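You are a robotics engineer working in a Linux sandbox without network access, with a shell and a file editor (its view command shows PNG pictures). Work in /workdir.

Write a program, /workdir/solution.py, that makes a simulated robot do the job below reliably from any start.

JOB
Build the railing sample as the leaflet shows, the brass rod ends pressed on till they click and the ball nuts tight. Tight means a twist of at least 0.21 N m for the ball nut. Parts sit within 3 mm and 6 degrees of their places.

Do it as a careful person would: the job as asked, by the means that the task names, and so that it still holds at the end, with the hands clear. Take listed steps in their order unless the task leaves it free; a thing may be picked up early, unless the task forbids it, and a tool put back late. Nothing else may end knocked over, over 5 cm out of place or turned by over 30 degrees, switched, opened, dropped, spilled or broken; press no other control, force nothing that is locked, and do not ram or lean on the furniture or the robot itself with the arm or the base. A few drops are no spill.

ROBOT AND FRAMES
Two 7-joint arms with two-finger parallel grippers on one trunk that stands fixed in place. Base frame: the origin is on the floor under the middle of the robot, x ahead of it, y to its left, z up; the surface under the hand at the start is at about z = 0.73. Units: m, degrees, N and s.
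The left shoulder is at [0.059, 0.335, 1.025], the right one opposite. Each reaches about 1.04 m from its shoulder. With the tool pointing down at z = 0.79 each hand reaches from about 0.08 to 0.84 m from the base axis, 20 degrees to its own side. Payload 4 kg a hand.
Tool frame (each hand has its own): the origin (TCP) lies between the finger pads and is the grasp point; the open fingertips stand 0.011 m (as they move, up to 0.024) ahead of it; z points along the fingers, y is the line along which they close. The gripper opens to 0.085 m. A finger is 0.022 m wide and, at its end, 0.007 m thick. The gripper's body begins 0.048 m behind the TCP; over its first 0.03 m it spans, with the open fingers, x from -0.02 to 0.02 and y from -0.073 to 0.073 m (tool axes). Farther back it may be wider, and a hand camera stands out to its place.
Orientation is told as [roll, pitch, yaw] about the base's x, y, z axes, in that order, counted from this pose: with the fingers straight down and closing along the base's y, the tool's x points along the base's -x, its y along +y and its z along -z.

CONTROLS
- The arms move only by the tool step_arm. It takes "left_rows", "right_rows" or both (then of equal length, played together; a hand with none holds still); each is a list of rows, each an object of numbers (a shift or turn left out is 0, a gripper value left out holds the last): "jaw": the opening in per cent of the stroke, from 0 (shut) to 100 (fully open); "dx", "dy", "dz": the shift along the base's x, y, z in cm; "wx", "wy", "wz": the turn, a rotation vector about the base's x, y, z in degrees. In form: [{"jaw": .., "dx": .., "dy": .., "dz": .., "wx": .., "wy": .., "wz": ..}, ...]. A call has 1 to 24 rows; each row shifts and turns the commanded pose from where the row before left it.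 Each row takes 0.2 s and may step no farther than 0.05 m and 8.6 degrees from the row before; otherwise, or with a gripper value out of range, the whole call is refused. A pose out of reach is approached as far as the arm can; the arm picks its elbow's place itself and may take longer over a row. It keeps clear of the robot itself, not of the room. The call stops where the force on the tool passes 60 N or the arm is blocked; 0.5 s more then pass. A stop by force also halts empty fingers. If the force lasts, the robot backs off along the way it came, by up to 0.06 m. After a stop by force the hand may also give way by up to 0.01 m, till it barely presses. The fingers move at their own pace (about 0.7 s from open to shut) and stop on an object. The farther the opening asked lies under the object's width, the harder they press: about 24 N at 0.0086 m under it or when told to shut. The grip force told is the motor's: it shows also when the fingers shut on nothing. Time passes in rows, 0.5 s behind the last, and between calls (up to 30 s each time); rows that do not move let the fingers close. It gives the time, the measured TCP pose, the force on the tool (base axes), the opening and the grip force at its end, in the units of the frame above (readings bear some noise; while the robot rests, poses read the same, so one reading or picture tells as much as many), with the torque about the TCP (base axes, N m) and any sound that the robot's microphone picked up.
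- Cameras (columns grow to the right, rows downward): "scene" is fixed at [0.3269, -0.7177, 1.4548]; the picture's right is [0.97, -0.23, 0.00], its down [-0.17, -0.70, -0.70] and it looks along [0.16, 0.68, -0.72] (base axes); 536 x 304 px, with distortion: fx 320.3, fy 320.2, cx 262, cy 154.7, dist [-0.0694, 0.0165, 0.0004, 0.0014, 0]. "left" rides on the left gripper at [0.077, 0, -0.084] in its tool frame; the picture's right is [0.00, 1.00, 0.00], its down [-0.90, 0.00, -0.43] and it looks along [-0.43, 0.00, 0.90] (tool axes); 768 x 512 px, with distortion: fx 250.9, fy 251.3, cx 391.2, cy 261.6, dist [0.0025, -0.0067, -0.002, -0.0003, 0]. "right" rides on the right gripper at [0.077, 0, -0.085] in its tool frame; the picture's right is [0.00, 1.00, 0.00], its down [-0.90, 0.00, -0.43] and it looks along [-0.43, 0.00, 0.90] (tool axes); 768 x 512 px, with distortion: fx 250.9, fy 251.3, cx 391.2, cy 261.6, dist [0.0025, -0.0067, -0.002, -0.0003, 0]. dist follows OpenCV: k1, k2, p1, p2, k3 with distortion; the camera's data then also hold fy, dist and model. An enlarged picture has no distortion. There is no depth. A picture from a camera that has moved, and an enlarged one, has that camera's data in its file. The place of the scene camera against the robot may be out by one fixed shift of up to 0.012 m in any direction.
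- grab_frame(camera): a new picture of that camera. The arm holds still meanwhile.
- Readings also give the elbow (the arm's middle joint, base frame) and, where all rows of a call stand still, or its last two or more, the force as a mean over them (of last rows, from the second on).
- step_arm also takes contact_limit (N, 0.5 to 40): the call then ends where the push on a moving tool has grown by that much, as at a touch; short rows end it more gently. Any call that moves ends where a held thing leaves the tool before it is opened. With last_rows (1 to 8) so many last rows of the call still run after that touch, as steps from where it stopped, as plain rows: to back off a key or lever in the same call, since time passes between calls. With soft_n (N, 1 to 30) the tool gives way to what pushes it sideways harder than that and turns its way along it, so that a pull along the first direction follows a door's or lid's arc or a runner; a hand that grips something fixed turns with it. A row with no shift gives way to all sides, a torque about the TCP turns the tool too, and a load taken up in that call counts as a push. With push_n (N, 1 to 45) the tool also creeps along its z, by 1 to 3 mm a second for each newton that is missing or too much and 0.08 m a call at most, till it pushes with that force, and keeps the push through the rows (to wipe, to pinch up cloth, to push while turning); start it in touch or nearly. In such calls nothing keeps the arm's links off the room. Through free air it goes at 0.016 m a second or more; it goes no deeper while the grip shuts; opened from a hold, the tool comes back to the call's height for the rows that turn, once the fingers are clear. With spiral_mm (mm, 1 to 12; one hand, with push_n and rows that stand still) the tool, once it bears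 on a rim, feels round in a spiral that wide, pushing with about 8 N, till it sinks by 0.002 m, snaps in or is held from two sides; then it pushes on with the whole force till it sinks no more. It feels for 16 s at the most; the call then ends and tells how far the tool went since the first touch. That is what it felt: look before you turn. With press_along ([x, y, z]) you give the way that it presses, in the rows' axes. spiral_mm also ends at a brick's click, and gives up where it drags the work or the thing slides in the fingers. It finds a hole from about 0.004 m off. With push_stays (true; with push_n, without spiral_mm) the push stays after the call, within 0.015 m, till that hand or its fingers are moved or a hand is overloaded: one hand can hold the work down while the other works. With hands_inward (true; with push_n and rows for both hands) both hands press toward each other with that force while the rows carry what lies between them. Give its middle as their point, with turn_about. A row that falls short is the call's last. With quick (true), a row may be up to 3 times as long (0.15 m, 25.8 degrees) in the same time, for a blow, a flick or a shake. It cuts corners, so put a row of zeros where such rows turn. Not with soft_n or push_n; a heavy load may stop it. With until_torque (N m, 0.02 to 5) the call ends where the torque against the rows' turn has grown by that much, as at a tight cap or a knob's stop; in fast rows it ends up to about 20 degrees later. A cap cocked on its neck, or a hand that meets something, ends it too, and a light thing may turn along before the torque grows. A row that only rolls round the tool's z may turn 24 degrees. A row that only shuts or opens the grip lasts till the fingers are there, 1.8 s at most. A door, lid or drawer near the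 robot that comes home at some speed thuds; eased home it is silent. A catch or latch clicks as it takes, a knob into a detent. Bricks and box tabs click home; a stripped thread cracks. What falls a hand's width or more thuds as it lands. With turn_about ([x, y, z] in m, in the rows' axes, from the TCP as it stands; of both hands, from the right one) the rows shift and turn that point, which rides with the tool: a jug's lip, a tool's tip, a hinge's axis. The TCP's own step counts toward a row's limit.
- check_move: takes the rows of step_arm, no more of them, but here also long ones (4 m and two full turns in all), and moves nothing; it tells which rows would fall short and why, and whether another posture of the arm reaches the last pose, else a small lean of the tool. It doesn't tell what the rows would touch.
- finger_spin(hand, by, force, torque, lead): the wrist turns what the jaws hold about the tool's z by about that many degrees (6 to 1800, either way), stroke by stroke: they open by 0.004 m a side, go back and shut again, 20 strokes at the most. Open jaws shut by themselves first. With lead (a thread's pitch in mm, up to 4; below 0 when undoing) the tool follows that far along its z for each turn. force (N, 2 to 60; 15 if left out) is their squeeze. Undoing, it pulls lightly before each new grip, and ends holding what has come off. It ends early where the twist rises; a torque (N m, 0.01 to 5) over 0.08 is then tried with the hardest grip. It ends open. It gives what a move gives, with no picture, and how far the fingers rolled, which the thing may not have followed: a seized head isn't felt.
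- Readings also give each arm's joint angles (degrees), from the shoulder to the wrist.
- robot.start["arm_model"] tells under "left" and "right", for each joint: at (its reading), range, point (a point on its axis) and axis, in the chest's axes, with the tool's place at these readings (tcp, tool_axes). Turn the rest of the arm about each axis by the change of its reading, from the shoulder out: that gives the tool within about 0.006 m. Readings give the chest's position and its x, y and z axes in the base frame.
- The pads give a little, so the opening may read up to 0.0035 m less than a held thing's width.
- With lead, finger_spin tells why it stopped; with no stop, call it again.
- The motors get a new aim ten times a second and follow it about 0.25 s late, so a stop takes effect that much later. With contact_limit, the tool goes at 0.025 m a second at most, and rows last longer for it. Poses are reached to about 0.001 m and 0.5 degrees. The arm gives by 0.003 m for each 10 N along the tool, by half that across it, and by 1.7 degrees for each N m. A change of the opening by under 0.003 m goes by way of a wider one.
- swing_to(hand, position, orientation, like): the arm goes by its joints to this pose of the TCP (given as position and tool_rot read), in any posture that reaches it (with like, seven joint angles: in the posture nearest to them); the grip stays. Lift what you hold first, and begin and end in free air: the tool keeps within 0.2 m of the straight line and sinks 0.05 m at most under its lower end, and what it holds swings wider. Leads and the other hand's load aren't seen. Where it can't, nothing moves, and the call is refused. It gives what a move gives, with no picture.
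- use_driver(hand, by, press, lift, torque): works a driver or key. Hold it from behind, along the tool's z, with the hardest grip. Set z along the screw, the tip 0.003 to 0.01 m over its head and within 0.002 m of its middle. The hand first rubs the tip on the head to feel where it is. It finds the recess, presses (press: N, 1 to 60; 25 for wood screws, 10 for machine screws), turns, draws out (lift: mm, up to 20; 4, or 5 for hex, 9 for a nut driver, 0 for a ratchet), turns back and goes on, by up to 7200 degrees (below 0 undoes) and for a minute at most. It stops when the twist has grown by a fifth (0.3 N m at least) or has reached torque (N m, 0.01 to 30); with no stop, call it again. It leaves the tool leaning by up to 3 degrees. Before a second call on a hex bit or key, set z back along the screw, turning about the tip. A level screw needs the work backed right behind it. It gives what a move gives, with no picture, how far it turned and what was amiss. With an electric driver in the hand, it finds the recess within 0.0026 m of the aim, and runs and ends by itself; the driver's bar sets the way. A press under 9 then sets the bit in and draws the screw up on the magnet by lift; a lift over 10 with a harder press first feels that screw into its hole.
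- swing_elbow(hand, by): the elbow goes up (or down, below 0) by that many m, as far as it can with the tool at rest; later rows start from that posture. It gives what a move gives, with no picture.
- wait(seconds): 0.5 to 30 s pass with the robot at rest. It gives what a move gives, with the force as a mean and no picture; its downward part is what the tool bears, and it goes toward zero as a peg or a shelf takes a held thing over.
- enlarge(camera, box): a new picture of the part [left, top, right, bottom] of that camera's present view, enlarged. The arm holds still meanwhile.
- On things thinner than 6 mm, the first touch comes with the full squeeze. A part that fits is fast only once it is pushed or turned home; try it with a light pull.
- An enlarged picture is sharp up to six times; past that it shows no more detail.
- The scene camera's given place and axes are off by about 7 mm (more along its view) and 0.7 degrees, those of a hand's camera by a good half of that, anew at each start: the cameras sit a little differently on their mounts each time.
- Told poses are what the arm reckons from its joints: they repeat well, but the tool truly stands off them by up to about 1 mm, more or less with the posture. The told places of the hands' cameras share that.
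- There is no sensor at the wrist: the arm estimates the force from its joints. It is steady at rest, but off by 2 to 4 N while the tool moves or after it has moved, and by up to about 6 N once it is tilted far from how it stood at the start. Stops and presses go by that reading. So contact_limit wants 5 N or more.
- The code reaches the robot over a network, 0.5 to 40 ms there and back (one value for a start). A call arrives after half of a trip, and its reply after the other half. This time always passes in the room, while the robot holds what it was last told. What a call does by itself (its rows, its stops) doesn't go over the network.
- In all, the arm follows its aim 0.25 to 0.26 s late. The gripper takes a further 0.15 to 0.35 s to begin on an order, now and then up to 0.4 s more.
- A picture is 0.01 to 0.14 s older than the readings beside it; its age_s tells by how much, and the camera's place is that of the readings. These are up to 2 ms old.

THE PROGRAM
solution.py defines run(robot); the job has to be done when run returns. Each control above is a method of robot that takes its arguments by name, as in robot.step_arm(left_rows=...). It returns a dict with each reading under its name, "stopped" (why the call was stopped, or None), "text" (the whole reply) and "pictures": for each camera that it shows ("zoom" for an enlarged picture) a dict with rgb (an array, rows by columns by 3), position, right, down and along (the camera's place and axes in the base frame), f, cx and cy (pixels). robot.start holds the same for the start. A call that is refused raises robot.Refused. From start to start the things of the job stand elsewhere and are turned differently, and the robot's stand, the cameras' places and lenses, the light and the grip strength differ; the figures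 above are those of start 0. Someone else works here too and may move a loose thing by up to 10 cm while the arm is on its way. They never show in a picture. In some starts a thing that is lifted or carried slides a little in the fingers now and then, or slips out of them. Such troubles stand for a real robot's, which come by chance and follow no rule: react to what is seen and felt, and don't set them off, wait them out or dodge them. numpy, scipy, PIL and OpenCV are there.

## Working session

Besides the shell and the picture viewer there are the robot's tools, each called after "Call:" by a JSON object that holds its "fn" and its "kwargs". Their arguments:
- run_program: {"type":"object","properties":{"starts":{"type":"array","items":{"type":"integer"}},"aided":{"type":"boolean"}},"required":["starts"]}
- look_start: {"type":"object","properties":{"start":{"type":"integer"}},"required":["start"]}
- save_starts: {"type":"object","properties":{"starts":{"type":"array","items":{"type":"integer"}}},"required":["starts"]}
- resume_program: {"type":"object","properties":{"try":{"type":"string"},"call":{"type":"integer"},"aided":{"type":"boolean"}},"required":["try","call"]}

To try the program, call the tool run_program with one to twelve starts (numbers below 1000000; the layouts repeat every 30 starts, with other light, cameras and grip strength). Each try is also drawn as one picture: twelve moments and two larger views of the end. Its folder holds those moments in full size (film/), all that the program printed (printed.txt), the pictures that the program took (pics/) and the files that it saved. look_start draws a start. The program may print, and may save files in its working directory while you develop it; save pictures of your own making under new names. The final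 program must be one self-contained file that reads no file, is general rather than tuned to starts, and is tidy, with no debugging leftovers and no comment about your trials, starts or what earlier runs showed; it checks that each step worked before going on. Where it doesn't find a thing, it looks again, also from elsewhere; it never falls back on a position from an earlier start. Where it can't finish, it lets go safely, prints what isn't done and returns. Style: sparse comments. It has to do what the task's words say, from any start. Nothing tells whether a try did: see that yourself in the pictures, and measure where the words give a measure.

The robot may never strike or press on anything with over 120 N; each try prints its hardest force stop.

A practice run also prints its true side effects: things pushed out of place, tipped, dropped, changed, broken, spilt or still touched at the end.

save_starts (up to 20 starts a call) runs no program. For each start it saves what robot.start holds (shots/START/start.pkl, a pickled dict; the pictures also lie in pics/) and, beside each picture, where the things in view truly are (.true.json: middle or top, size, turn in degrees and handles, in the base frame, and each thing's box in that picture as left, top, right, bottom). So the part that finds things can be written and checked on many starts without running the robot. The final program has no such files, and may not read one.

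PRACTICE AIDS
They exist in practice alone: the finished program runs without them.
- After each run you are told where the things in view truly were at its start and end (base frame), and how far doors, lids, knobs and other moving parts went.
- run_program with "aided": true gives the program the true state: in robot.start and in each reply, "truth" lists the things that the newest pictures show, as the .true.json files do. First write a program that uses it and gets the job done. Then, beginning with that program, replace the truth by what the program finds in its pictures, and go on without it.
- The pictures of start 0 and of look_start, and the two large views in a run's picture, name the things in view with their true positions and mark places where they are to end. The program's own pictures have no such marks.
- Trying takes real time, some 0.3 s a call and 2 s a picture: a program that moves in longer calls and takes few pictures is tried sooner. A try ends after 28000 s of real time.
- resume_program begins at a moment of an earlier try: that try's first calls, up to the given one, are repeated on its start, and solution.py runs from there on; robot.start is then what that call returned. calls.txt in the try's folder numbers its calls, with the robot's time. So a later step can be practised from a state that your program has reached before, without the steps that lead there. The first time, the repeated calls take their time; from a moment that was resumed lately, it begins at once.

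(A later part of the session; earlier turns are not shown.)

View /workdir/pics/m.png

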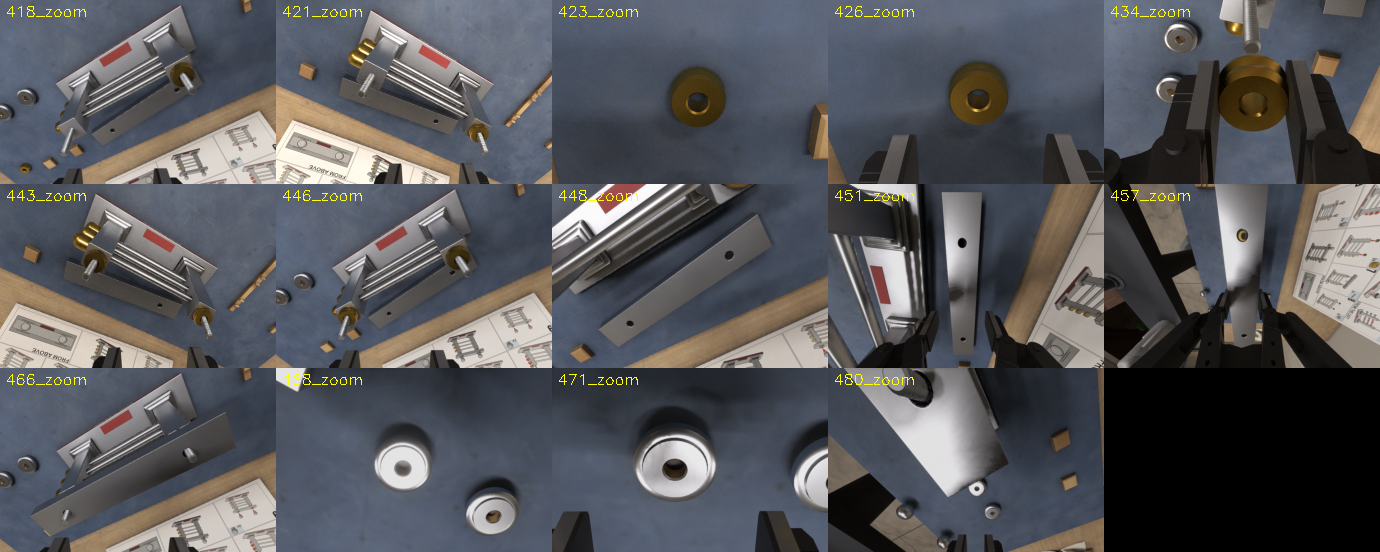

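View /workdir/pics/m2.png

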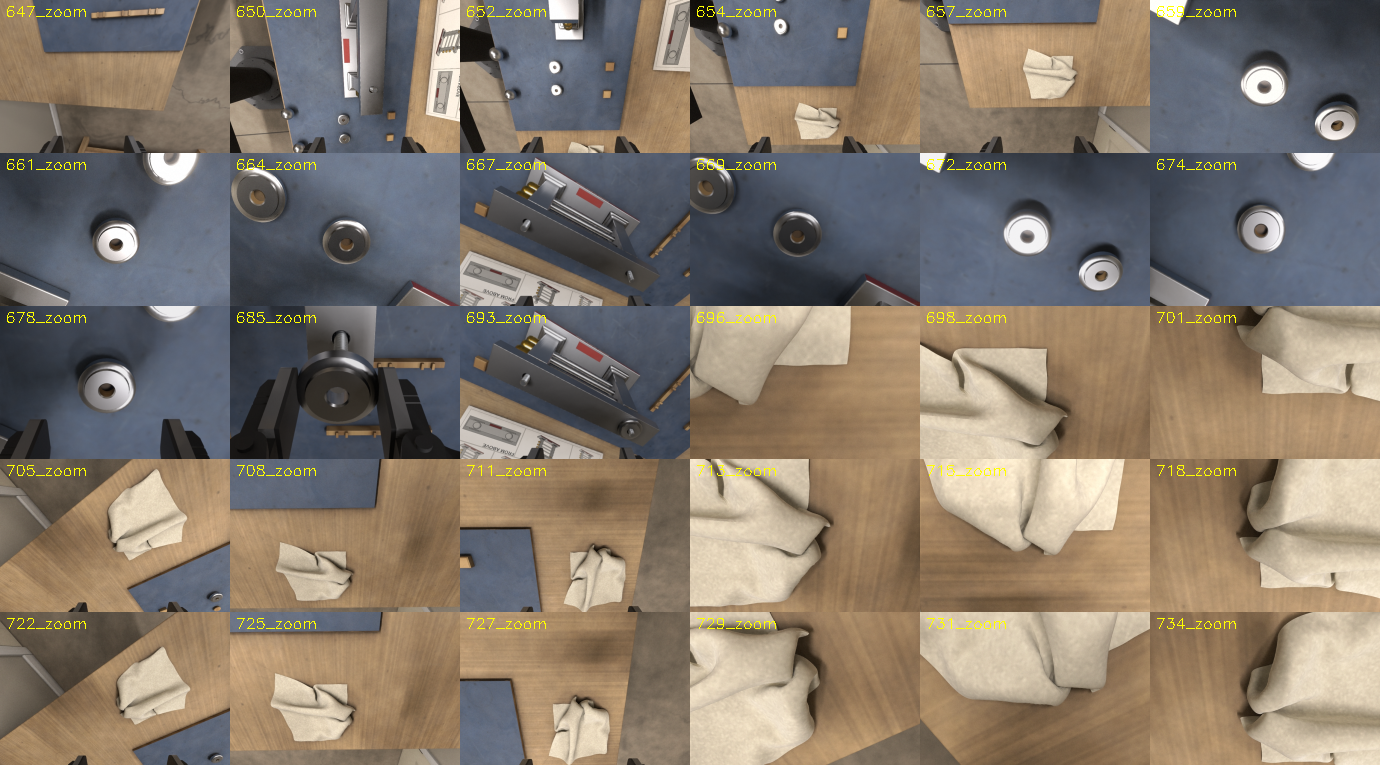

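```bash
cd /workdir; cmp solution.py dev_v7/solution_clean.py && echo same; wc solution.py; ls runs | tail -14; ls runs/035_start24 runs/035_start24/film; for s in 20 21 22 23 24 25 26 27 28 29 109 120; do echo "== $s"; tail -4 runs/035_start$s/printed.txt; done
```

```text
same
  1984  12965 102776 solution.py
034_start98
034_start99
035_start109
035_start120
035_start20
035_start21
035_start22
035_start23
035_start24
035_start25
035_start26
035_start27
035_start28
035_start29
runs/035_start24:
calls.txt
film
film.png
pics
printed.txt
solution.py

runs/035_start24/film:
00_0s.png
01_38s.png
02_122s.png
03_177s.png
04_291s.png
05_414s.png
06_642s.png
07_890s.png
08_1101s.png
09_1305s.png
10_1622s.png
11_1843s.png
== 20
end 1: the end does not lie as it seemed to
end 3: the end is not where it seemed to be
the sample is built
== 21
the sample is built
== 22
the sample is built
== 23
cover 2: the cover does not lie as it seemed to
cover 2: the cover is not where it seemed to be
end 1: the end slipped out
the sample is built
== 24
washer 1: the washer slipped out
washer 2: the washer slipped out
nut 1: the nut slipped out
the sample is built
== 25
neck 2: the hand did not reach its place
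nut 2: the nut is not where it seemed to be
the sample is built
== 26
washer 2: the washer is not where it seemed to be
washer 2: the washer is not where it seemed to be
washer 2 could not be fitted
not done: washer 2, nut 1, nut 2
== 27
cover 2: the cover is not where it seemed to be
the sample is built
== 28
rod 3: the rod would not go home
the sample is built
== 29
neck 2: the neck does not lie as it seemed to
neck 2: the neck is not where it seemed to be
the sample is built
== 109
end 1: the end slipped out
nut 1: the nut slipped out
the sample is built
== 120
rod 3: the rod would not go home
rod 3: the rod would not go home
rod 3: the rod would not go home
the sample is built
```

View /workdir/runs/035_start24/film.png

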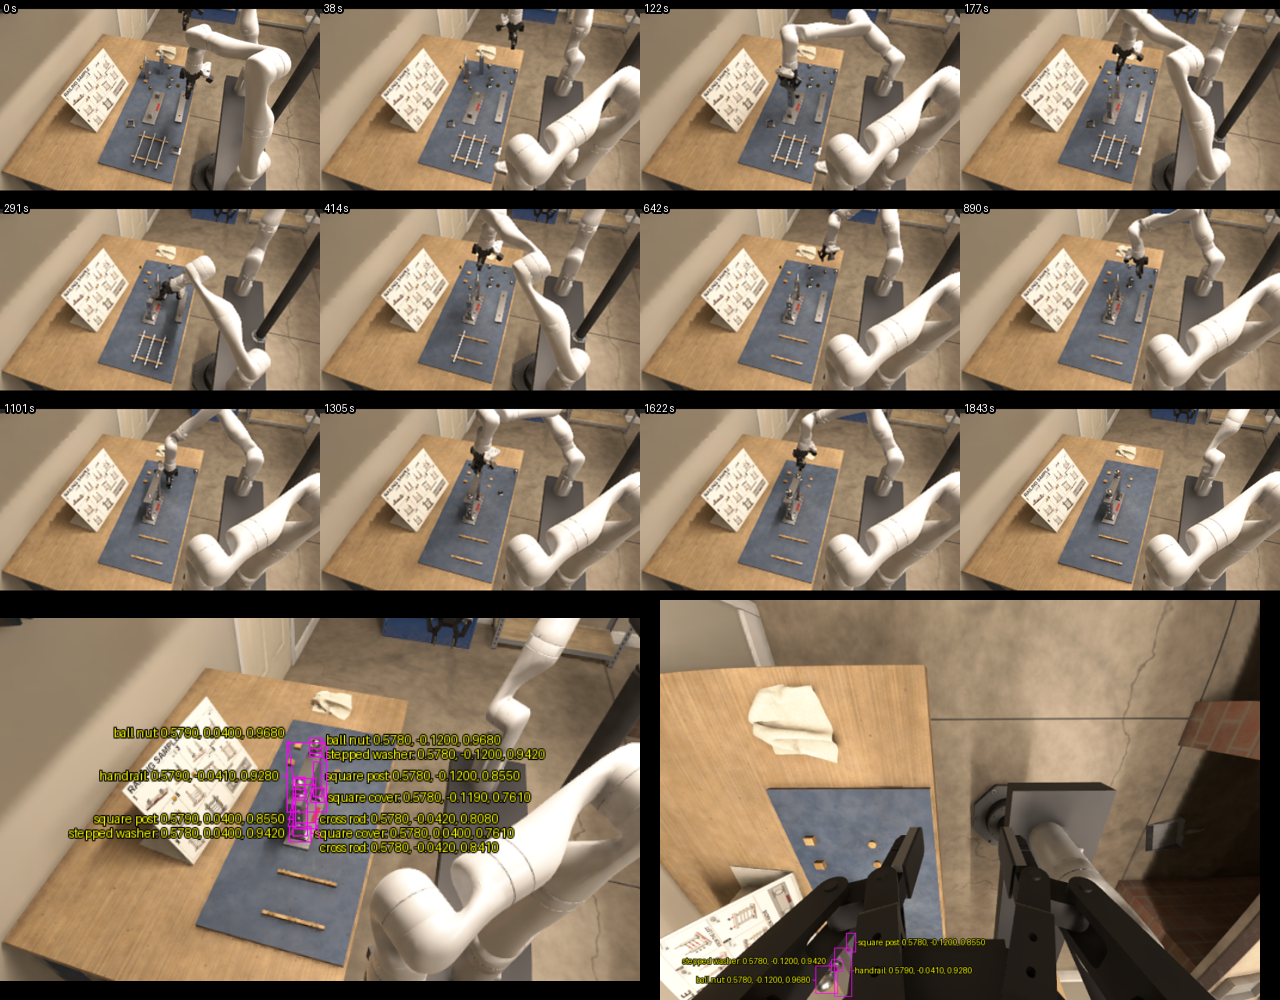

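```bash
cd /workdir; cat dev/k_bench.py
```

```text
YAWS = tuple(range(0, 360, 30))
STACK = {'cover': 0.0, 'neck': POST_TOP, 'rail': 0.1643, 'washer': 0.1843, 'nut': 0.193}
SURE, DOUBTFUL = 0.42, 0.25
SQUARE = {'cover': 0.66, 'washer': 0.6, 'neck': 0.72, 'end': 0.9, 'rail': 0.62, 'rod': 0.45}
FAINT = {'post': 0.3, 'cover': 0.34, 'rod': 0.28, 'end': 0.45, 'neck': 0.45, 'rail': 0.45, 'washer': 0.42, 'nut': 0.3}
CEILING = grid((0.5, 0.02), (0.8, 0.02), None) + [0.65, 0, 0.95]


class Bench:
    """What is known of the bench, and the looking that keeps it up to date."""

    def __init__(self, robot):
        self.link = Link(robot)
        self.arms = self.left, self.right = Arm(self.link, 'left'), Arm(self.link, 'right')
        self.plate = self.mat = self.ground = self.active = self.gauged = None
        self.fixtures, self.loose, self.built = [], [], {}
        self.missed, self.phantoms = {}, []
        self.unseen = np.vstack([CEILING, CEILING[CEILING[:, 0] > 0.78] + 0.05 * Z])
        self.parked = set()

    @property
    def things(self):
        return self.fixtures + self.loose + list(self.built.values())

    def others(self, *things):
        return [other for other in self.things if other not in things]

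    def cloud(self, *but):
        return np.vstack([self.unseen] + [thing.cloud for thing in self.others(*but)])

    def obstacles(self, arm):
        other = self.arms[arm is self.left]
        return np.vstack([self.cloud(), apply(other.T, other.hand.cloud)])

    def park(self, arm):
        if arm not in self.parked:
            side = arm.chain.outward
            arm.travel([[pose([0.28, side * 0.56, 1.1], aim(side * yaw))] for yaw in range(-90, 210, 30)], self.obstacles(arm))
            self.parked.add(arm)

    def use(self, arm):
        self.park(self.arms[arm is self.left])
        self.parked.discard(arm)
        self.active = arm

    def nearest_arms(self, point):
        return sorted(self.arms, key=lambda arm: np.linalg.norm(arm.chain.shoulder - point) - 0.12 * (arm is self.active))

    def look(self, arm, points, distance, yaws=YAWS, lean=0, subjects=()):
        """Takes the camera to a place that shows the points and gives its picture, or None if there is no such place."""
        middle, obstacles = (points.min(axis=0) + points.max(axis=0)) / 2, self.obstacles(arm)
        tall = [thing for thing in self.others(*subjects) if thing.middle[2] > middle[2] + 0.03 and subjects]
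        for far in distance * np.array([1, 1.3, 1.7]):
            poses = [T for T in arm.viewpoints(middle, far, yaws, lean) if arm.clearance(T[None], obstacles) > 0.02 and not any(
                thing.shape.hides(apply(inv(thing.T) @ T, arm.camera[:3, 3]), apply(inv(thing.T), middle[None]))[0] for thing in tall)]
            if poses:
                arm.travel([[T] for T in poses], obstacles)
                return arm.photo(points)
        return None

    def circle(self, arm, points, distance, subjects=()):
        """Pictures of the points from up to three sides."""
        yaws = YAWS
        for _ in range(3):
            view = self.look(arm, points, distance, yaws, 10, subjects) if yaws else None
            if view is None:
                return
            yield view
            yaws = [yaw for yaw in yaws if np.cos(np.radians(yaw) - coordinates(arm.T)[5]) < 0.2]

    def find_plate(self):
        plate = spot_plate([View(picture) for picture in self.link.robot.start['pictures'].values()])
        for arm, yaw in product(self.arms, (0, 180)):
            if plate is None:
                self.use(arm)
                view = self.look(arm, rect(0.25, 0.35, PLATE, 0.5), 0.45, [yaw])
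                plate = spot_plate([view]) if view else None
        if plate is None:
            raise Setback('the base plate was not found')
        return plate

    def tiles(self, arm, centre, offsets, distance=0.42):
        """Pictures of this arm's half of the bench."""
        side = arm.chain.outward
        views = [self.look(arm, rect(0.3, 0.19, MAT, centre[0], centre[1] + side * y), distance, [side * 90]) for y in offsets]
        return [view for view in views if view]

    def tune(self, arm, plate, skew):
        """Calibrates the arm's camera on the plate; gives the plate's pose and pictures of the bench."""
        self.use(arm)
        arm.open(0.085)
        side, corners = arm.chain.outward, Thing('plate', plate).box(0.02)
        yaws = np.arange(0, 360, 90) * side
        views = [self.look(arm, corners, 0.38 if yaw % 180 == 0 else 0.34, [yaw + skew]) for yaw in yaws]
        fingers, tool = arm.photo(apply(arm.T, rect(0.02, 0.075, 0.0))), arm.T
        fingers.blockers = []
        tiles = self.tiles(arm, plate[:3, 3], (0.0, 0.17, 0.33, 0.5) if side > 0 else (0.05, 0.22, 0.39, 0.56))
        views = [view for view in views if view]
        arm.mount, plate, quality = calibrate(views + tiles[:2], fingers, tool, plate)
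        for view in views + tiles:
            view.T = view.told @ arm.mount
        return (plate, tiles) if quality > 0.4 else (spot_plate(views + tiles), None)

    def explore(self):
        plate, views = self.find_plate(), []
        for arm in self.arms:
            for skew in (0, 20, -20):
                seen, tiles = self.tune(arm, plate, skew)
                plate = plate if seen is None else seen
                if tiles:
                    break
            else:
                raise Setback('the base plate was not made out')
            views += tiles
        self.plate = Thing('plate', plate)
        self.mat, leaflet = furnish(views, plate)
        self.ground, self.fixtures = Ground(self.mat, self.plate), [self.plate, leaflet]
        self.left.brink = self.right.brink = self.mat.cloud[:, 0].min()
        wanted = {kind: count for kind, count in PARTS.items() if kind != 'rod'} | {'full rack': 1, 'block': 2}
        for thing in self.chart(views).search(wanted, self.things):
            if thing.kind == 'full rack':
                self.ground.slots = Thing('slots', thing.T)
                self.fixtures.append(Thing('rack', thing.T))
                self.loose += [Thing('rod', thing.T @ slot, thing.score) for slot in SLOTS]
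            else:
                (self.loose if thing.kind in PARTS else self.fixtures).append(thing)

    def chart(self, views, centre=None, half=0.16):
        low, high = self.mat.middle[:2] - [0.205, 0.68], self.mat.middle[:2] + [0.38, 0.68]
        if centre is not None:
            low, high = np.maximum(low, centre[:2] - half), np.minimum(high, centre[:2] + half)
        return Chart([self.unexplained(view).among([]) for view in views], self.ground, low, high)

    def unexplained(self, view, *but):
        """A picture without the edges that the known things account for."""
        others = self.others(*but)
        return view.among(others).ignoring(others + [Thing('plate', shifted(self.plate.T, (MAT - PLATE) * Z))])

    def lacking(self):
        counts = {kind: count - sum(thing.kind == kind for thing in self.things) for kind, count in PARTS.items()}
        return {kind: count for kind, count in counts.items() if count > 0}

    def lose(self, thing):
        self.loose = [other for other in self.loose if other is not thing]
        self.missed.setdefault(thing.kind, np.r_[thing.middle[:2], MAT])

    def dismiss(self, thing):
        """Gives a thing up; if it was a faint sighting, the next searches pass over it."""
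        self.lose(thing)
        self.phantoms += [thing] * bool(thing.score < SURE)

    def hunt(self, kind):
        """Looks for a missing part, first where it was missed and then all over the bench."""
        spot, found = self.missed.pop(kind, None), []
        known = [thing for thing in self.things if thing.kind not in ('plate', 'rack', 'block')] + self.phantoms
        if spot is not None:
            arm = self.nearest_arms(spot)[0]
            self.use(arm)
            half = 0.13 + SHAPES[kind].radius
            views = list(self.circle(arm, rect(half, half, MAT, *spot[:2]), 0.3))
            found = self.chart(views, spot, half).search({kind: 1}, known) if views else []
        if not found or found[0].score < 0.3:
            views, jitter = [], np.random.uniform(-0.05, 0.05, 2)
            for arm in self.nearest_arms(self.plate.middle):
                self.use(arm)
                views += self.tiles(arm, self.plate.middle[:2] + jitter, (0.07, 0.24, 0.41, 0.58))
            found = self.chart(views).search(self.lacking(), known)
        for thing in found:
            thing.failures = 1
        self.loose += found

    def inspect(self, arm, thing):
        """Looks closely at a loose part, from all sides if it has given trouble; updates its pose and gives the pictures."""
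        self.use(arm)
        views, seen = [], None
        for view in self.circle(arm, thing.box(0.02), 0.18 + thing.shape.radius, [thing]):
            views.append(self.unexplained(view, thing) if thing.failures else view.among(self.others(thing)))
            if thing.plain:
                seen = weigh(views, thing.kind, thing.T, close=True)
                if seen.score > SQUARE.get(thing.kind, SURE) and not thing.failures:
                    break
        else:
            kinds = BRASS if thing.kind in BRASS else [thing.kind]
            guesses = [seen] + [study(views, thing.taken_for(kind), self.ground) for kind in kinds if views]
            seen = max(filter(None, guesses), key=lambda guess: guess.merit, default=None)
        if seen is None or seen.score < max(min(0.7 * thing.score, SURE), FAINT[thing.kind]):
            self.dismiss(thing)
            raise Setback(f'the {thing.kind} is not where it seemed to be')
        if seen.kind != thing.kind:
            self.mistook(thing, seen)
            raise Setback(f'the {thing.kind} turned out to be another part')
        thing.T, thing.score, thing.plain = seen.T, seen.score, seen.plain
        return views

    def mistook(self, thing, seen):
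        """Takes a thing for what it is; if there is then one too many of that kind, the least sure one is given up."""
        self.loose.remove(thing)
        others = [other for other in self.loose if other.kind == seen.kind]
        if others and seen.kind not in self.lacking():
            doubtful = min(others, key=lambda other: other.merit)
            self.loose.remove(doubtful)
            self.missed[thing.kind] = np.r_[doubtful.middle[:2], MAT]
        self.loose.append(seen)

    def place(self, kind, index):
        """Where a part belongs in the sample as it stands."""
        if kind == 'post':
            return self.plate.T @ pose([0, SPAN * (1 - 2 * index), 0], turn(Z, 90))
        posts = [self.built['post', k].T for k in (0, 1)]
        if kind in ('cover', 'neck', 'washer', 'nut'):
            return posts[index] @ pose(STACK[kind] * Z)
        left, right = (apply(post, (STACK[kind] if kind == 'rail' else HOLES[index]) * Z) for post in posts)
        along = unit(right - left)
        across = unit(np.cross(Z, along))
        if kind == 'rail':
            return pose((left + right) / 2, np.c_[-across, along, np.cross(along, across)])
        return pose(left - 0.015 * along if kind == 'rod' else right + 0.0155 * along, np.c_[np.cross(across, along), across, along])

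    def extent(self, margin=0.0):
        return apply(self.plate.T, np.vstack([rect(0.045 + margin, 0.135 + margin, 0), rect(0.025, 0.13, 0.21 if self.built else 0.04)]))

    def gauge(self, arm):
        """Measures where the plate and its posts stand and gives the picture."""
        self.use(arm)
        plate = self.plate
        for margin in (0.0, 0.11):
            view = self.look(arm, self.extent(margin), 0.32, (0, 30, 150, 180, 210, 330), 10)
            if view is None:
                raise Setback('there is no view of the plate')
            frame = [(thing.shape, inv(plate.T) @ thing.T) for thing in self.things if thing is plate or thing.kind == 'post' and thing not in self.loose]
            T = locate(view.among(self.others(plate) if not margin else []), frame, plate.T, 0.008 + margin)
            if T is not None:
                break
        else:
            raise Setback('the plate is not where it was')
        move, plate.T = T @ inv(plate.T), T
        for thing in self.built.values():
            thing.T = move @ thing.T
        for (kind, index), thing in self.built.items():
            if kind == 'post':
                T = self.place(kind, index)
                thing.T = fit([view.among(self.others(thing))], thing.shape, T, T, (0.3, 0.3, 0.1, 0.4, 0.4, 0.6), (2.5, 1.5, 1, 0.7))
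            else:
                thing.T = self.place(kind, index)
        self.gauged = arm
        return view

    def sides(self, kind):
        """Pictures of the sample from one side after another; rods and their ends only show apart from low down."""
        view = self.gauge(self.active)
        if kind not in ('rod', 'end'):
            yield view
        for yaws in ((0, 20), (340, 320, 40)):
            if view := self.look(self.active, self.extent(), 0.32, yaws, 32):
                yield view

    def shown(self, view, guesses):
        """How well a picture shows a part in each of these poses."""
        others, scores = self.others(*guesses), []
        view = view.among(others).ignoring([self.plate], [(thing.shape, thing.T) for thing in others if thing.kind == guesses[0].kind])
        for thing in guesses:
            T = fit([view], thing.shape, thing.T, pose(thing.middle), (0.6, 0.6, 0.3, 0.3, 0.3, 0.5), (1.5, 1))
            scores.append(support([view], thing.shape, T))
        return np.array(scores)

    def free_spots(self, arms, thing, R):
        """The two best poses in which a part that is turned so lies clear on the mat, in easy reach of these arms."""
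        spots, points = apply(self.mat.T, grid((0.17, 0.02), (0.41, 0.02), None)), self.cloud(thing)
        footprint = apply(resting(thing.shape, R, np.zeros(2), MAT), thing.shape.cloud)[:, :2]
        footprints = spots[:, None, :2] + np.unique(footprint.round(2), axis=0)
        low, tall = (cKDTree(cloud[:, :2]).query(footprints)[0].min(axis=1) for cloud in (points, points[points[:, 2] > 0.82]))
        room = np.minimum.reduce([low, tall - 0.04, inside(self.mat, footprints).min(axis=1) + 0.01])
        ease = np.min([arm.ease([pose(spot + 0.15 * Z, DOWN) for spot in spots]) for arm in arms], axis=0)
        merit = np.minimum(room, 0.06) + np.minimum(ease, 30) * MM + np.minimum(inside(self.mat, spots), 0.12) / 3
        chosen = []
        for k in np.argsort(-merit):
            if room[k] > 0.012 and ease[k] > 10 and len(chosen) < 2 and all(np.linalg.norm(spots[k] - other) > 0.1 for other in chosen):
                chosen.append(spots[k])
        return [resting(thing.shape, R, spot[:2], MAT) for spot in chosen]
```

```bash
cd /workdir; cat dev/k_job.py | head -420
```

```text
# Grips in the part's frame: the tool's lean, and where the fingertips lie (mm). The spare ones only serve to set a part down anew.
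GRIPS = {'post': [(0, 0, 134), (45, 0, 95), (65, 5, 105)], 'cover': [(40, 2.4, 7.9)], 'rod': [(110, 4.5, 16.8), (110, 2.5, 16)],
         'end': [(30, 5.5, 6.5), (45, 2, 8.5)], 'neck': [(0, 0, 1), (15, 2.6, 3.8), (30, 5.5, 6.5), (45, 4, 8.5)],
         'rail': [(0, 0, 2), (20, 0, 6)], 'washer': [(0, 0, 0.2), (20, 7, 3.8)], 'nut': [(0, 0, 14)]}
SPARE_GRIPS = {'post': [(30, 5, 125), (-62, -5, 105), (62, 5, 70)], 'end': [(0, 0, 2)], 'nut': [(25, 4.5, 15.5), (45, 6.5, 18.6)],
               'cover': [(0, 0, 1), (20, 0, 5), (-90, -8, 6), (90, 8, 6), (-140, -2.4, 6.1), (135, 2.4, 5.7)],
               'washer': [(35, 7, 6.5), (-90, -7, 3), (90, 7, 3), (-140, -7, 1.5), (135, 7.5, 0.6)]}
# Tilts at which a part may be set down, the best first; a flat one falls on its foot from a slant.
TILTS = {kind: [tilt for tilt, _ in RESTS[kind]] for kind in PARTS} | dict.fromkeys(('cover', 'washer', 'rail'), [0, 30, 55, 72, 90])
PERIODS = {'post': 180, 'cover': 90, 'rail': 180}
ENTRIES = {'post': 0.038, 'cover': POST_TOP, 'rod': ROD_LENGTH, 'end': 0.009}
PUSH = pose([-0.0146, 0, -0.0237], aim(0, 110))
ROD_STOP = 0.028
NUT_TURN, NUT_TRAVEL, TIGHT = 2190, 0.0076, 0.21
# How far short of its place a part that is let go on its way may come to rest.
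HALTS = {'rod': np.linspace(0, 0.18, 13), 'end': (0, 0.003, 0.006), 'nut': (0, NUT_TRAVEL / 2, NUT_TRAVEL)}
Grip = namedtuple('Grip', 'cost T width gap lift proper')
Plan = namedtuple('Plan', 'cost arm thing grip options')


def grips(kind, spare=False):
    """The grips that are made for a kind, each with a wide and a narrow gap beside the part."""
    for rank, (lean, x, z) in enumerate(SPARE_GRIPS.get(kind, []) * spare + GRIPS[kind]):
        T = pose([x * MM, 0, z * MM], aim(0, lean)) @ pose(-fingertip(WIDTHS[kind]) * Z)
        for yaw, (cost, gap) in product({'post': (0, 90), 'rail': (90,)}.get(kind, (0,)), ((0, 0.016), (5, 0.009))):
            cost += rank * (1 if kind == 'post' else 3)
            yield Grip(cost, pose(R=turn(Z, yaw)) @ T, WIDTHS[kind], gap, (6 if spare else 2) * MM, True)


def makeshifts(thing):
    """Grips from above on a part however it lies: square to a long one, across any side of a small one."""
    heading = np.degrees(np.arctan2(*np.linalg.svd(thing.cloud[:, :2] - thing.middle[:2], full_matrices=False)[2][0, ::-1]))
    yaws = heading + np.arange(0, 360, 180 if thing.shape.radius > 0.05 else 15)
    for yaw, lean, share, depth in product(yaws, (0, 20, -20, 40, -40), (0.5, 0.35, 0.65, 0.2, 0.8), (0.9, 0.75, 0.58)):
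        cloud = thing.cloud @ aim(yaw)
        x = cloud[:, 0].min() + share * np.ptp(cloud[:, 0])
        band = cloud[np.abs(cloud[:, 0] - x) < 0.011]
        low, (_, width, height) = band.min(axis=0), np.ptp(band, axis=0)
        if width < 0.066:
            tips = pose(aim(yaw) @ [x, low[1] + width / 2, low[2] + min(depth * height, 0.028)], aim(yaw, lean))
            cost = width / MM / 2 + abs(lean) / 4 + 30 * abs(share - 0.5) + 15 * (1 - depth)
            yield Grip(cost, inv(thing.T) @ tips @ pose(-fingertip(width) * Z), width, 0.012, MM, False)


def alike(kind, T):
    """The poses in which a part lies just the same."""
    if kind not in PERIODS:
        T = T @ pose(R=turn(Z, np.degrees(np.arctan2(-T[2, 1], -T[2, 0]))))
    faces = [T, T @ about(SHAPES[kind].middle, turn(Y, 180))] if kind in ('neck', 'rail') else [T]
    return [face @ pose(R=turn(Z, angle)) for face in faces for angle in range(0, 360, PERIODS.get(kind, 30 if abs(T[2, 2]) > 0.7 else 15))]


def nearest(kind, T, reference):
    """The like pose that is turned least from the reference."""
    T = max(alike(kind, T), key=lambda U: np.trace(U[:3, :3].T @ reference[:3, :3]))
    if kind in PERIODS:
        return T
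    R = T[:3, :3].T @ reference[:3, :3]
    return T @ pose(R=turn(Z, np.degrees(np.arctan2(R[1, 0] - R[0, 1], R[0, 0] + R[1, 1]))))


def strain(arm, poses):
    """How awkward it is for the arm to work through these poses; infinite if it can't."""
    T = poses[0]
    ease = arm.ease(poses[[0, -1]]).min() if T[2, 2] < -0.35 and abs(T[2, 1]) < 0.72 else 0
    across = max(-T[1, 3] * arm.chain.outward - 0.15, 0)
    return max(15 - ease, 0) + 25 * abs(T[2, 1]) + 100 * across if ease > 3 else np.inf


def easiest(options):
    """The least strain among (strain, option) pairs, and the options that come near it."""
    least = min((cost for cost, _ in options), default=np.inf)
    return least, [option for cost, option in options if cost < least + 4]


def regrip(view, tool, thing):
    """The pose of a held part in the tool's frame, as a picture shows it; it can only sink and swivel between the pads."""
    shape, T, pads, hinge = thing.shape, tool @ thing.grip, tool @ pose(0.012 * Z), tool[:3, 1]
    best = fit([view], shape, T, pads, (0.5, 0.3, 0.5, 0.1, 0.4, 0.1), (1.6, 1.2, 0.9, 0.6))
    aside, long = unit(np.cross(hinge, Z)), shape.radius > 0.05
    near = (0 if thing.kind == 'end' else 9, 0.3 if long else 1, 5, 1.3, 0.4, 0.1)
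    far = (20 if long else 45, 0.6 if long else 1.5, 20 if long else 8, 4, 0.8, 0.15)
    for swivel, angle, sink, stray, step, gain in (near, far):
        turned = [about(pads[:3, 3], turn(hinge, angle)) @ T for angle in grid((swivel, angle))[:, 0]]
        shifts = (grid((sink, step), (stray, step)) + [sink - 1.5, 0]) @ [np.cross(hinge, aside), aside] * MM
        slid = fit([view], shape, seek([view], shape, turned, shifts, step * MM), pads, (0.5, 0.3, 0.5, 0.1, 1, 0.1), (1.2, 0.9, 0.6))
        best = slid if support([view], shape, slid) > support([view], shape, best) + gain else best
        if support([view], shape, best) > 0.4 or thing.kind in ('end', 'nut'):
            break
    return inv(tool) @ best


class Job(Bench):
    def __init__(self, robot):
        super().__init__(robot)
        self.slack = set()

    def picks(self, arm, thing, grip):
        """Clear ways to take this grip, each as the hover, the tool's pose below it and the part's pose."""
        racks = [other for other in self.fixtures if other.kind == 'rack' and thing.kind == 'rod']
        obstacles, top, options = self.cloud(*racks, *[thing] * grip.proper), thing.cloud[:, 2].max(), []
        hand, shut = hand_shape(round((grip.width + grip.gap) / MM)), hand_shape(round(grip.width / MM))
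        local = np.vstack([hand.cloud, hand.vertices, shut.vertices])
        for T in alike(thing.kind, thing.T) if grip.proper else [thing.T]:
            points = apply(T @ grip.T, local)
            rise = max((self.ground.height(points) + np.where(local[:, 2] > -0.015, 0.3 * MM, 6 * MM) - points[:, 2]).max(), 0)
            height = max(top - points[:, 2].min() + 0.025, 0.05)
            poses = np.array([shifted(T @ grip.T, (rise + z) * Z) for z in np.linspace(height, 0, 5)])
            cost = strain(arm, poses) if rise <= grip.lift else np.inf
            if cost < np.inf and (room := hand.clearance(poses, obstacles, 0.008)) > (2.5 if grip.proper else 1) * MM:
                options.append((cost + (rise + 0.008 - room) / MM, (poses[0], poses[-1], T)))
        return easiest(options)

    def placings(self, arm, thing, grip, targets, way, entry):
        """Clear ways to bring the part to one of the targets in this grip, each as the hover and the tool's last pose."""
        hand, obstacles, options = hand_shape(round(grip.width / MM) + 16), self.cloud(thing), []
        short = ROD_STOP if thing.kind == 'rod' and entry else 0.0
        sinking, gap = (0, 2.5 * MM) if grip.proper else (0.012, MM)
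        for D in [T @ grip.T for target in targets for T in alike(thing.kind, target)]:
            if D[2, 2] < 0:
                poses = np.array([shifted(D, -way * d) for d in np.linspace(entry + 0.025, short + 0.007, 6)])
                sunk = max(MAT - 2 * MM - apply(D, hand.vertices)[:, 2].min(), 0)
                cost = strain(arm, poses) + 3 * sunk / MM if sunk <= sinking else np.inf
                if cost < np.inf and hand.clearance(poses, obstacles, 0.004) > gap:
                    options.append((cost, (poses[0], shifted(D, -way * short))))
        return easiest(options)

    def ways_to_place(self, arm, course):
        """The like for the part in the hand, as it sits there."""
        return self.placings(arm, arm.held, Grip(0, inv(arm.held.grip), arm.held.width, 0, 0, False), *course)[1]

    def approach(self, kind, index):
        """A part's place, the way along which it goes there, and how far before it the part is still free."""
        target = self.place(kind, index)
        free = ENTRIES[kind] if kind in ('post', 'rod', 'end') else STUD_TOP - STACK[kind]
        return [target], target[:3, 2] * (1 if kind == 'rod' else -1), free

    def aside(self, thing, arms, tilt):
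        """The like for setting a part down where these arms can reach it; one that must lie is turned to suit the last of them."""
        kind, spins = thing.kind, (0, 90) if thing.kind == 'post' and tilt else (0,)
        yaws = np.arange(0, 360 if tilt else PERIODS.get(kind, 1), 45) + np.random.uniform(0, 45)
        poses = [T for yaw in yaws for T in self.free_spots(arms, thing, turn(Z, yaw) @ turn(Y, tilt))]
        if tilt > 75:
            poses = [T for T in poses if any(self.picks(arms[-1], Thing(kind, T), grip)[1] for grip in grips(kind, True))] or poses
        return [T @ pose(R=turn(Z, spin)) for T in poses for spin in spins], -Z, 0.0

    def plan(self, arm, thing, course, choices):
        """The least awkward of these grips in which the arm can both pick the part up and take it on its course."""
        best = Plan(np.inf, arm, thing, None, None)
        for grip in sorted(choices, key=lambda grip: grip.cost):
            if best.cost > grip.cost + 2:
                cost, options = self.picks(arm, thing, grip)
                cost += grip.cost
                if cost < best.cost:
                    cost += self.placings(arm, thing, grip, *course)[0]
                    best = min(best, Plan(cost, arm, thing, grip, options), key=lambda plan: plan.cost)
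        return best if best.options else None

    def pick(self, plan, views):
        _, arm, thing, grip, options = plan
        kind, thing.failures = thing.kind, thing.failures + 1
        arm.open(grip.width + grip.gap)
        hover, G, T = options[arm.travel([option[:2] for option in options], self.obstacles(arm))]
        view = arm.photo(thing.box(0.015)).among(self.others(thing))
        views = views[-3:] + [view]
        seen = weigh(views, kind, T, 0 if thing.plain else 2, close=True)
        actual = nearest(kind, seen.T, T)
        astray = np.linalg.norm(seen.middle - thing.middle) > 0.004
        if astray or np.trace(actual[:3, :3].T @ T[:3, :3]) < 2.97:
            actual = T
        there = view.agreement(thing.shape, actual, grid((1.5, 0.5), (1.5, 0.5), None) * MM)[0].max() > DOUBTFUL + 0.05
        doubt = not there or astray and seen.score > thing.score
        if doubt and thing.failures % 3 or kind == 'post' and drilled(views, actual) is not actual:
            thing.plain = False
            raise Setback(f'the {kind} does not lie as it seemed to')
        G, thing.T = actual @ inv(T) @ G, actual
        arm.settle(shifted(G, min(hover[2, 3] - G[2, 3] - 0.02, 0.05) * Z), 0.6 * MM)
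        if not self.advance(arm, G, -Z, 1.5 * MM, 0.0):
            self.unseen = np.vstack([self.unseen, apply(arm.T, [[0, y * (arm.read('opening') / 2 + 0.004), 0.022] for y in (1, -1)])])
            thing.plain = False
            raise Setback(f'the fingers met something beside the {kind}')
        arm.open(0)
        for _ in range(3):
            # Fingers that have caught a rod's head move on to its shaft.
            if kind == 'rod' and grip.proper and 0.0155 < arm.read('opening') < 0.02:
                arm.open(grip.width + grip.gap)
                arm.shift(3 * MM * thing.T[:3, 2], rest=1)
                thing.T = thing.T @ pose(3 * MM * Z)
                arm.open(0)
        thing.width = grip.width if grip.proper else float(arm.read('opening'))
        if not arm.holds(thing.width):
            thing.plain, thing.failures = False, thing.failures + 2 * (thing.score < SURE)
            raise Setback(f'the fingers missed the {kind}')
        off = inv(thing.T @ grip.T) @ arm.T
        thing.grip = inv(grip.T @ pose(off[:3, 3] * [1, 0, 1], turn(Y, np.degrees(rotvec(off[:3, :3])[1]))))
        if kind == 'washer' and abs(thing.T[2, 3] - RAISED) < 2 * MM:
            self.fixtures.append(Thing('block', shifted(thing.T, -0.012 * Z)))
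        self.loose.remove(thing)
        arm.held, thing.failures, way_out, thing.way_out = thing, 0, thing.way_out, LIFT
        arm.shift(way_out, step=0.01)

    def advance(self, arm, T, way, within, beyond=2 * MM, limit=8):
        """Feels along a way till the tool is at this pose; tells whether it got there."""
        gap = (T[:3, 3] - arm.T[:3, 3]) @ way
        for _ in range(4):
            arm.shift(way * (gap + beyond), step=0.004, contact_limit=limit)
            before, gap = gap, (T[:3, 3] - arm.T[:3, 3]) @ way
            if gap < within or before - gap < 1.5 * MM:
                break
        return gap < within

    def carry(self, arm, targets, way, entry):
        """Takes the held part to just before one of the targets; gives the part's pose there."""
        thing, options = arm.held, self.ways_to_place(arm, (targets, way, entry))
        if not options:
            raise Setback(f'the {thing.kind} cannot be placed in this grip')
        hover, _ = options[arm.travel(options, self.obstacles(arm))]
        return shifted(hover @ thing.grip, way * (entry + 0.025))

    def aim_at(self, arm, target, way, distance):
        """Looks how the part sits in the fingers and lines it up this far before the target; gives the tool's last pose."""
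        thing = arm.held
        thing.T = arm.T @ thing.grip
        before, thing.grip = thing.grip, regrip(arm.photo(thing.box(0.012)).among(self.things), arm.T, thing)
        if np.degrees(np.linalg.norm(rotvec((thing.grip @ inv(before))[:3, :3]))) > 11:
            raise Setback(f'the {thing.kind} has swivelled in the fingers')
        D = nearest(thing.kind, target, arm.T @ thing.grip) @ inv(thing.grip)
        if arm.miss(shifted(D, -way * (distance + 0.02))) > 0.004:
            arm.line(shifted(D, -way * (distance + 0.02)), step=0.01)
        arm.settle(shifted(D, -way * distance))
        return D

    def release(self, arm):
        thing, arm.held = arm.held, None
        thing.T = arm.T @ thing.grip
        arm.open(thing.width + 0.016)
        return thing

    def withdraw(self, arm):
        arm.shift(-0.03 * arm.T[:3, 2], step=0.015)

    def set_down(self, arm, course):
        D = self.aim_at(arm, self.carry(arm, *course), -Z, 0.012)
        self.advance(arm, D, -Z, 0.5 * MM, 3 * MM, 6)
        thing = self.release(arm)
        thing.T, thing.failures = D @ thing.grip, 1
        thing.plain = abs(thing.T[2, 2] - np.cos(np.radians(TILTS[thing.kind][0]))) < 0.05
        self.loose.append(thing)
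        arm.shift(0.04 * Z, step=0.015)

    def restage(self, thing, taker):
        """Stands a part that rests oddly or is hard to get at on a clear spot, or at least lays it there."""
        for source in (lambda: grips(thing.kind, True), lambda: makeshifts(thing)):
            for tilt, arm in product(TILTS[thing.kind], self.nearest_arms(thing.middle)):
                course = self.aside(thing, (arm, taker), tilt)
                if self.plan(arm, thing, course, source()):
                    views = self.inspect(arm, thing)
                    if plan := self.plan(arm, thing, course, source()):
                        self.pick(plan, views)
                        return self.set_down(arm, course)
        thing.plain, thing.failures = False, thing.failures + 2 * (thing.score < SURE)
        raise Setback(f'there is no way to grip the {thing.kind}')

    def candidates(self, kind):
        """The loose parts of a kind, the surest first; one that has come to lie on the plate goes before all."""
        for thing in [thing for thing in self.loose if thing.failures > 4]:
            self.dismiss(thing)
        if kind in self.missed or not any(thing.kind == kind for thing in self.loose):
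            self.hunt(kind)
        parts = sorted((thing for thing in self.loose if thing.kind == kind), key=lambda part: part.failures - part.score - part.plain)
        if not parts:
            raise Setback(f'no {kind} was found')
        return [part for part in parts if inside(self.plate, part.cloud).max() > -3 * MM] or parts

    def fetch(self, kind, index):
        """Picks up a part of this kind in a grip that suits its place; gives the arm."""
        parts, course = self.candidates(kind), self.approach(kind, index)
        first = parts[0]
        able = {'rod': [self.left], 'end': [self.right]}.get(kind) or self.nearest_arms(first.middle)
        for _ in range(5):
            if not first.plain:
                self.inspect(self.nearest_arms(first.middle)[0], first)
            plans = [plan for part in parts for arm in able if part.plain and (plan := self.plan(arm, part, course, grips(kind)))]
            if not plans:
                costs = [min(self.placings(arm, first, grip, *course)[0] for grip in grips(kind)) for arm in able]
                if min(costs) == np.inf:
                    raise Setback(f'the place of the {kind} cannot be reached')
                self.restage(first, able[np.argmin(costs)])
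                continue
            _, arm, thing, *_ = min(plans, key=lambda plan: plan.cost + 2 * (plan.arm is not self.gauged) - 5 * plan.thing.score +
                                    np.random.uniform(0, 5 * plan.thing.failures))
            if self.gauged is not arm:
                self.gauge(arm)
            views, course = self.inspect(arm, thing), self.approach(kind, index)
            if thing.plain and (plan := self.plan(arm, thing, course, grips(kind))):
                self.pick(plan, views)
                return arm
        raise Setback(f'the {kind} cannot be gripped as it lies')

    def enter(self, arm, D, way):
        """Feels on to this pose and tells whether the part went in; a nut must also sink with its first turn."""
        kind = arm.held.kind
        if not self.advance(arm, D, way, 6 * MM if kind == 'rod' else 2 * MM):
            return False
        if kind == 'nut':
            angle = arm.span(1)
            arm.roll(angle, NUT_TRAVEL * angle / NUT_TURN)
            if arm.T[2, 3] - D[2, 3] + NUT_TRAVEL * angle / NUT_TURN > 1.6 * MM:
                arm.roll(-angle, -NUT_TRAVEL * angle / NUT_TURN)
                return False
        return True

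    def seat(self, arm, kind, index):
        """Slides the held part onto its spigot, post or stud, or into its holes."""
        targets, way, free = self.approach(kind, index)
        target = self.carry(arm, targets, way, free)
        if kind == 'nut':
            arm.wind_back()
        short = {'rod': ROD_STOP, 'nut': NUT_TRAVEL}.get(kind, 0.0)
        for offset in (0, np.cross(way, np.random.normal(0, MM, 3))):
            D = shifted(self.aim_at(arm, shifted(target, offset), way, free + 0.004), -way * short)
            if kind == 'cover':
                self.advance(arm, shifted(D, -way * (POST_TOP + 0.004)), way, MM, 0.0)
            if self.enter(arm, D, way):
                return
            if kind != 'rod':
                arm.play([REST] * 2, push_n=8, spiral_mm=3, press_along=way.tolist())
                if self.enter(arm, D, way):
                    return
            arm.shift(way * ((D[:3, 3] - arm.T[:3, 3]) @ way + short - free - 0.024), step=0.01)
        raise Setback(f'the {kind} would not go home')

    def push_rod(self, index, out=0.0):
        """Brings the shut left fingers against the head of a rod that stands out so far; gives how far it then does."""
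        arm, rod = self.left, self.place('rod', index)
        D, way = rod @ PUSH, rod[:3, 2]
        start = shifted(D, -way * (out + 0.013))
        self.parked.discard(arm)
        arm.open(0)
        arm.travel([[start, D]], self.obstacles(arm))
        arm.settle(start, 0.6 * MM)
        arm.shift(way * (out + 0.015), step=0.003, contact_limit=7)
        return (D - arm.T)[:3, 3] @ way

    def thread(self, index):
        """Grips a rod between the posts and lifts its drooping tip into the far hole."""
        arm, rod, options = self.left, self.place('rod', index), []
        way, obstacles = rod[:3, 2], self.cloud(self.built['rod', index])
        arm.open(0.026)
        for roll, lean, along in product(range(-40, 41, 10), (80, 95, 110), (0.115, 0.1)):
            G = shifted(rod, -2 * MM * Z) @ pose(along * Z, turn(Z, roll)) @ pose(6 * MM * X, aim(0, lean)) @ pose(-fingertip(0.01) * Z)
            poses = np.array([shifted(G, 0.016 * way)] + [shifted(G, -G[:3, 2] * d) for d in np.linspace(0, 0.08, 5)])[::-1]
            if arm.hand.clearance(poses, obstacles, 0.008) > 5 * MM and strain(arm, poses) < np.inf:
                options.append(poses[[0, -2]])
        if not options:
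            raise Setback('the rod cannot be reached between the posts')
        hover, G = options[arm.travel(options, self.obstacles(arm))]
        arm.line(G, step=0.01, contact_limit=8)
        arm.settle(G, 0.6 * MM)
        arm.open(0)
        for lift in (2, 3.5, 0.5, 5) if arm.holds(WIDTHS['rod']) else ():
            arm.settle(shifted(G, (lift * Z - 2 * way) * MM), 0.6 * MM)
            if self.advance(arm, shifted(G, 0.016 * way), way, 3 * MM, 0.0, 6):
                break
        arm.open(0.026)
        arm.line(hover, step=0.02)

    def drive(self, index):
        """Pushes a rod home that stands out of the near post."""
        rod = self.built['rod', index]
        way = rod.T[:3, 2]
        self.use(self.left)
        for _ in range(4):
            out = self.push_rod(index, (self.place('rod', index) - rod.T)[:3, 3] @ way)
            rod.T = self.short_of('rod', index, out)
            self.left.shift(-0.04 * way)
            if out < 2 * MM:
                return
            self.follow_plate(rod)
            if 0.02 < (self.place('rod', index) - rod.T)[:3, 3] @ way < 0.046:
                self.thread(index)
                self.follow_plate(rod)
        raise Setback('the rod would not go home')

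    def follow_plate(self, rod):
        """Measures the plate anew, which a stuck rod may have pushed along."""
        T = rod.T
        self.gauge(self.left)
        rod.T = shifted(rod.T, T[:3, 2] * ((T - rod.T)[:3, 3] @ T[:3, 2]))

    def squeeze(self, way, distance):
        step = dict(zip(('dx', 'dy', 'dz'), (100 * distance * way).tolist()))
        self.link.call('step_arm', right_rows=[step, REST, REST], left_rows=[{key: -value for key, value in step.items()}, REST, REST])

    def click(self, index):
        """Presses the held end onto its pin while the left hand backs the rod."""
        left, right = self.arms
        targets, way, free = self.approach('end', index)
        target = self.carry(right, targets, way, free)
        for _ in range(2):
            if self.push_rod(index, 0.01) > 3 * MM:
                raise Setback('the rod is not home')
            backed, D = left.T[:3, 3], self.aim_at(right, target, way, free + 0.004)

            def gap():
                return (D[:3, 3] - right.T[:3, 3] + left.T[:3, 3] - backed) @ way

            right.shift(way * (free + 0.004), step=0.002, contact_limit=7)
            if gap() > 0.005:
                right.play([REST] * 2, push_n=6, spiral_mm=3, press_along=way.tolist())
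            steps = 1
            while 'snap' not in self.link.heard and steps < 8 and gap() < 0.005:
                self.squeeze(way, MM)
                steps += 1
            self.squeeze(way, MM)
            self.squeeze(way, -steps * MM)
            if 'snap' in self.link.heard:
                self.built['end', index] = self.release(right)
```

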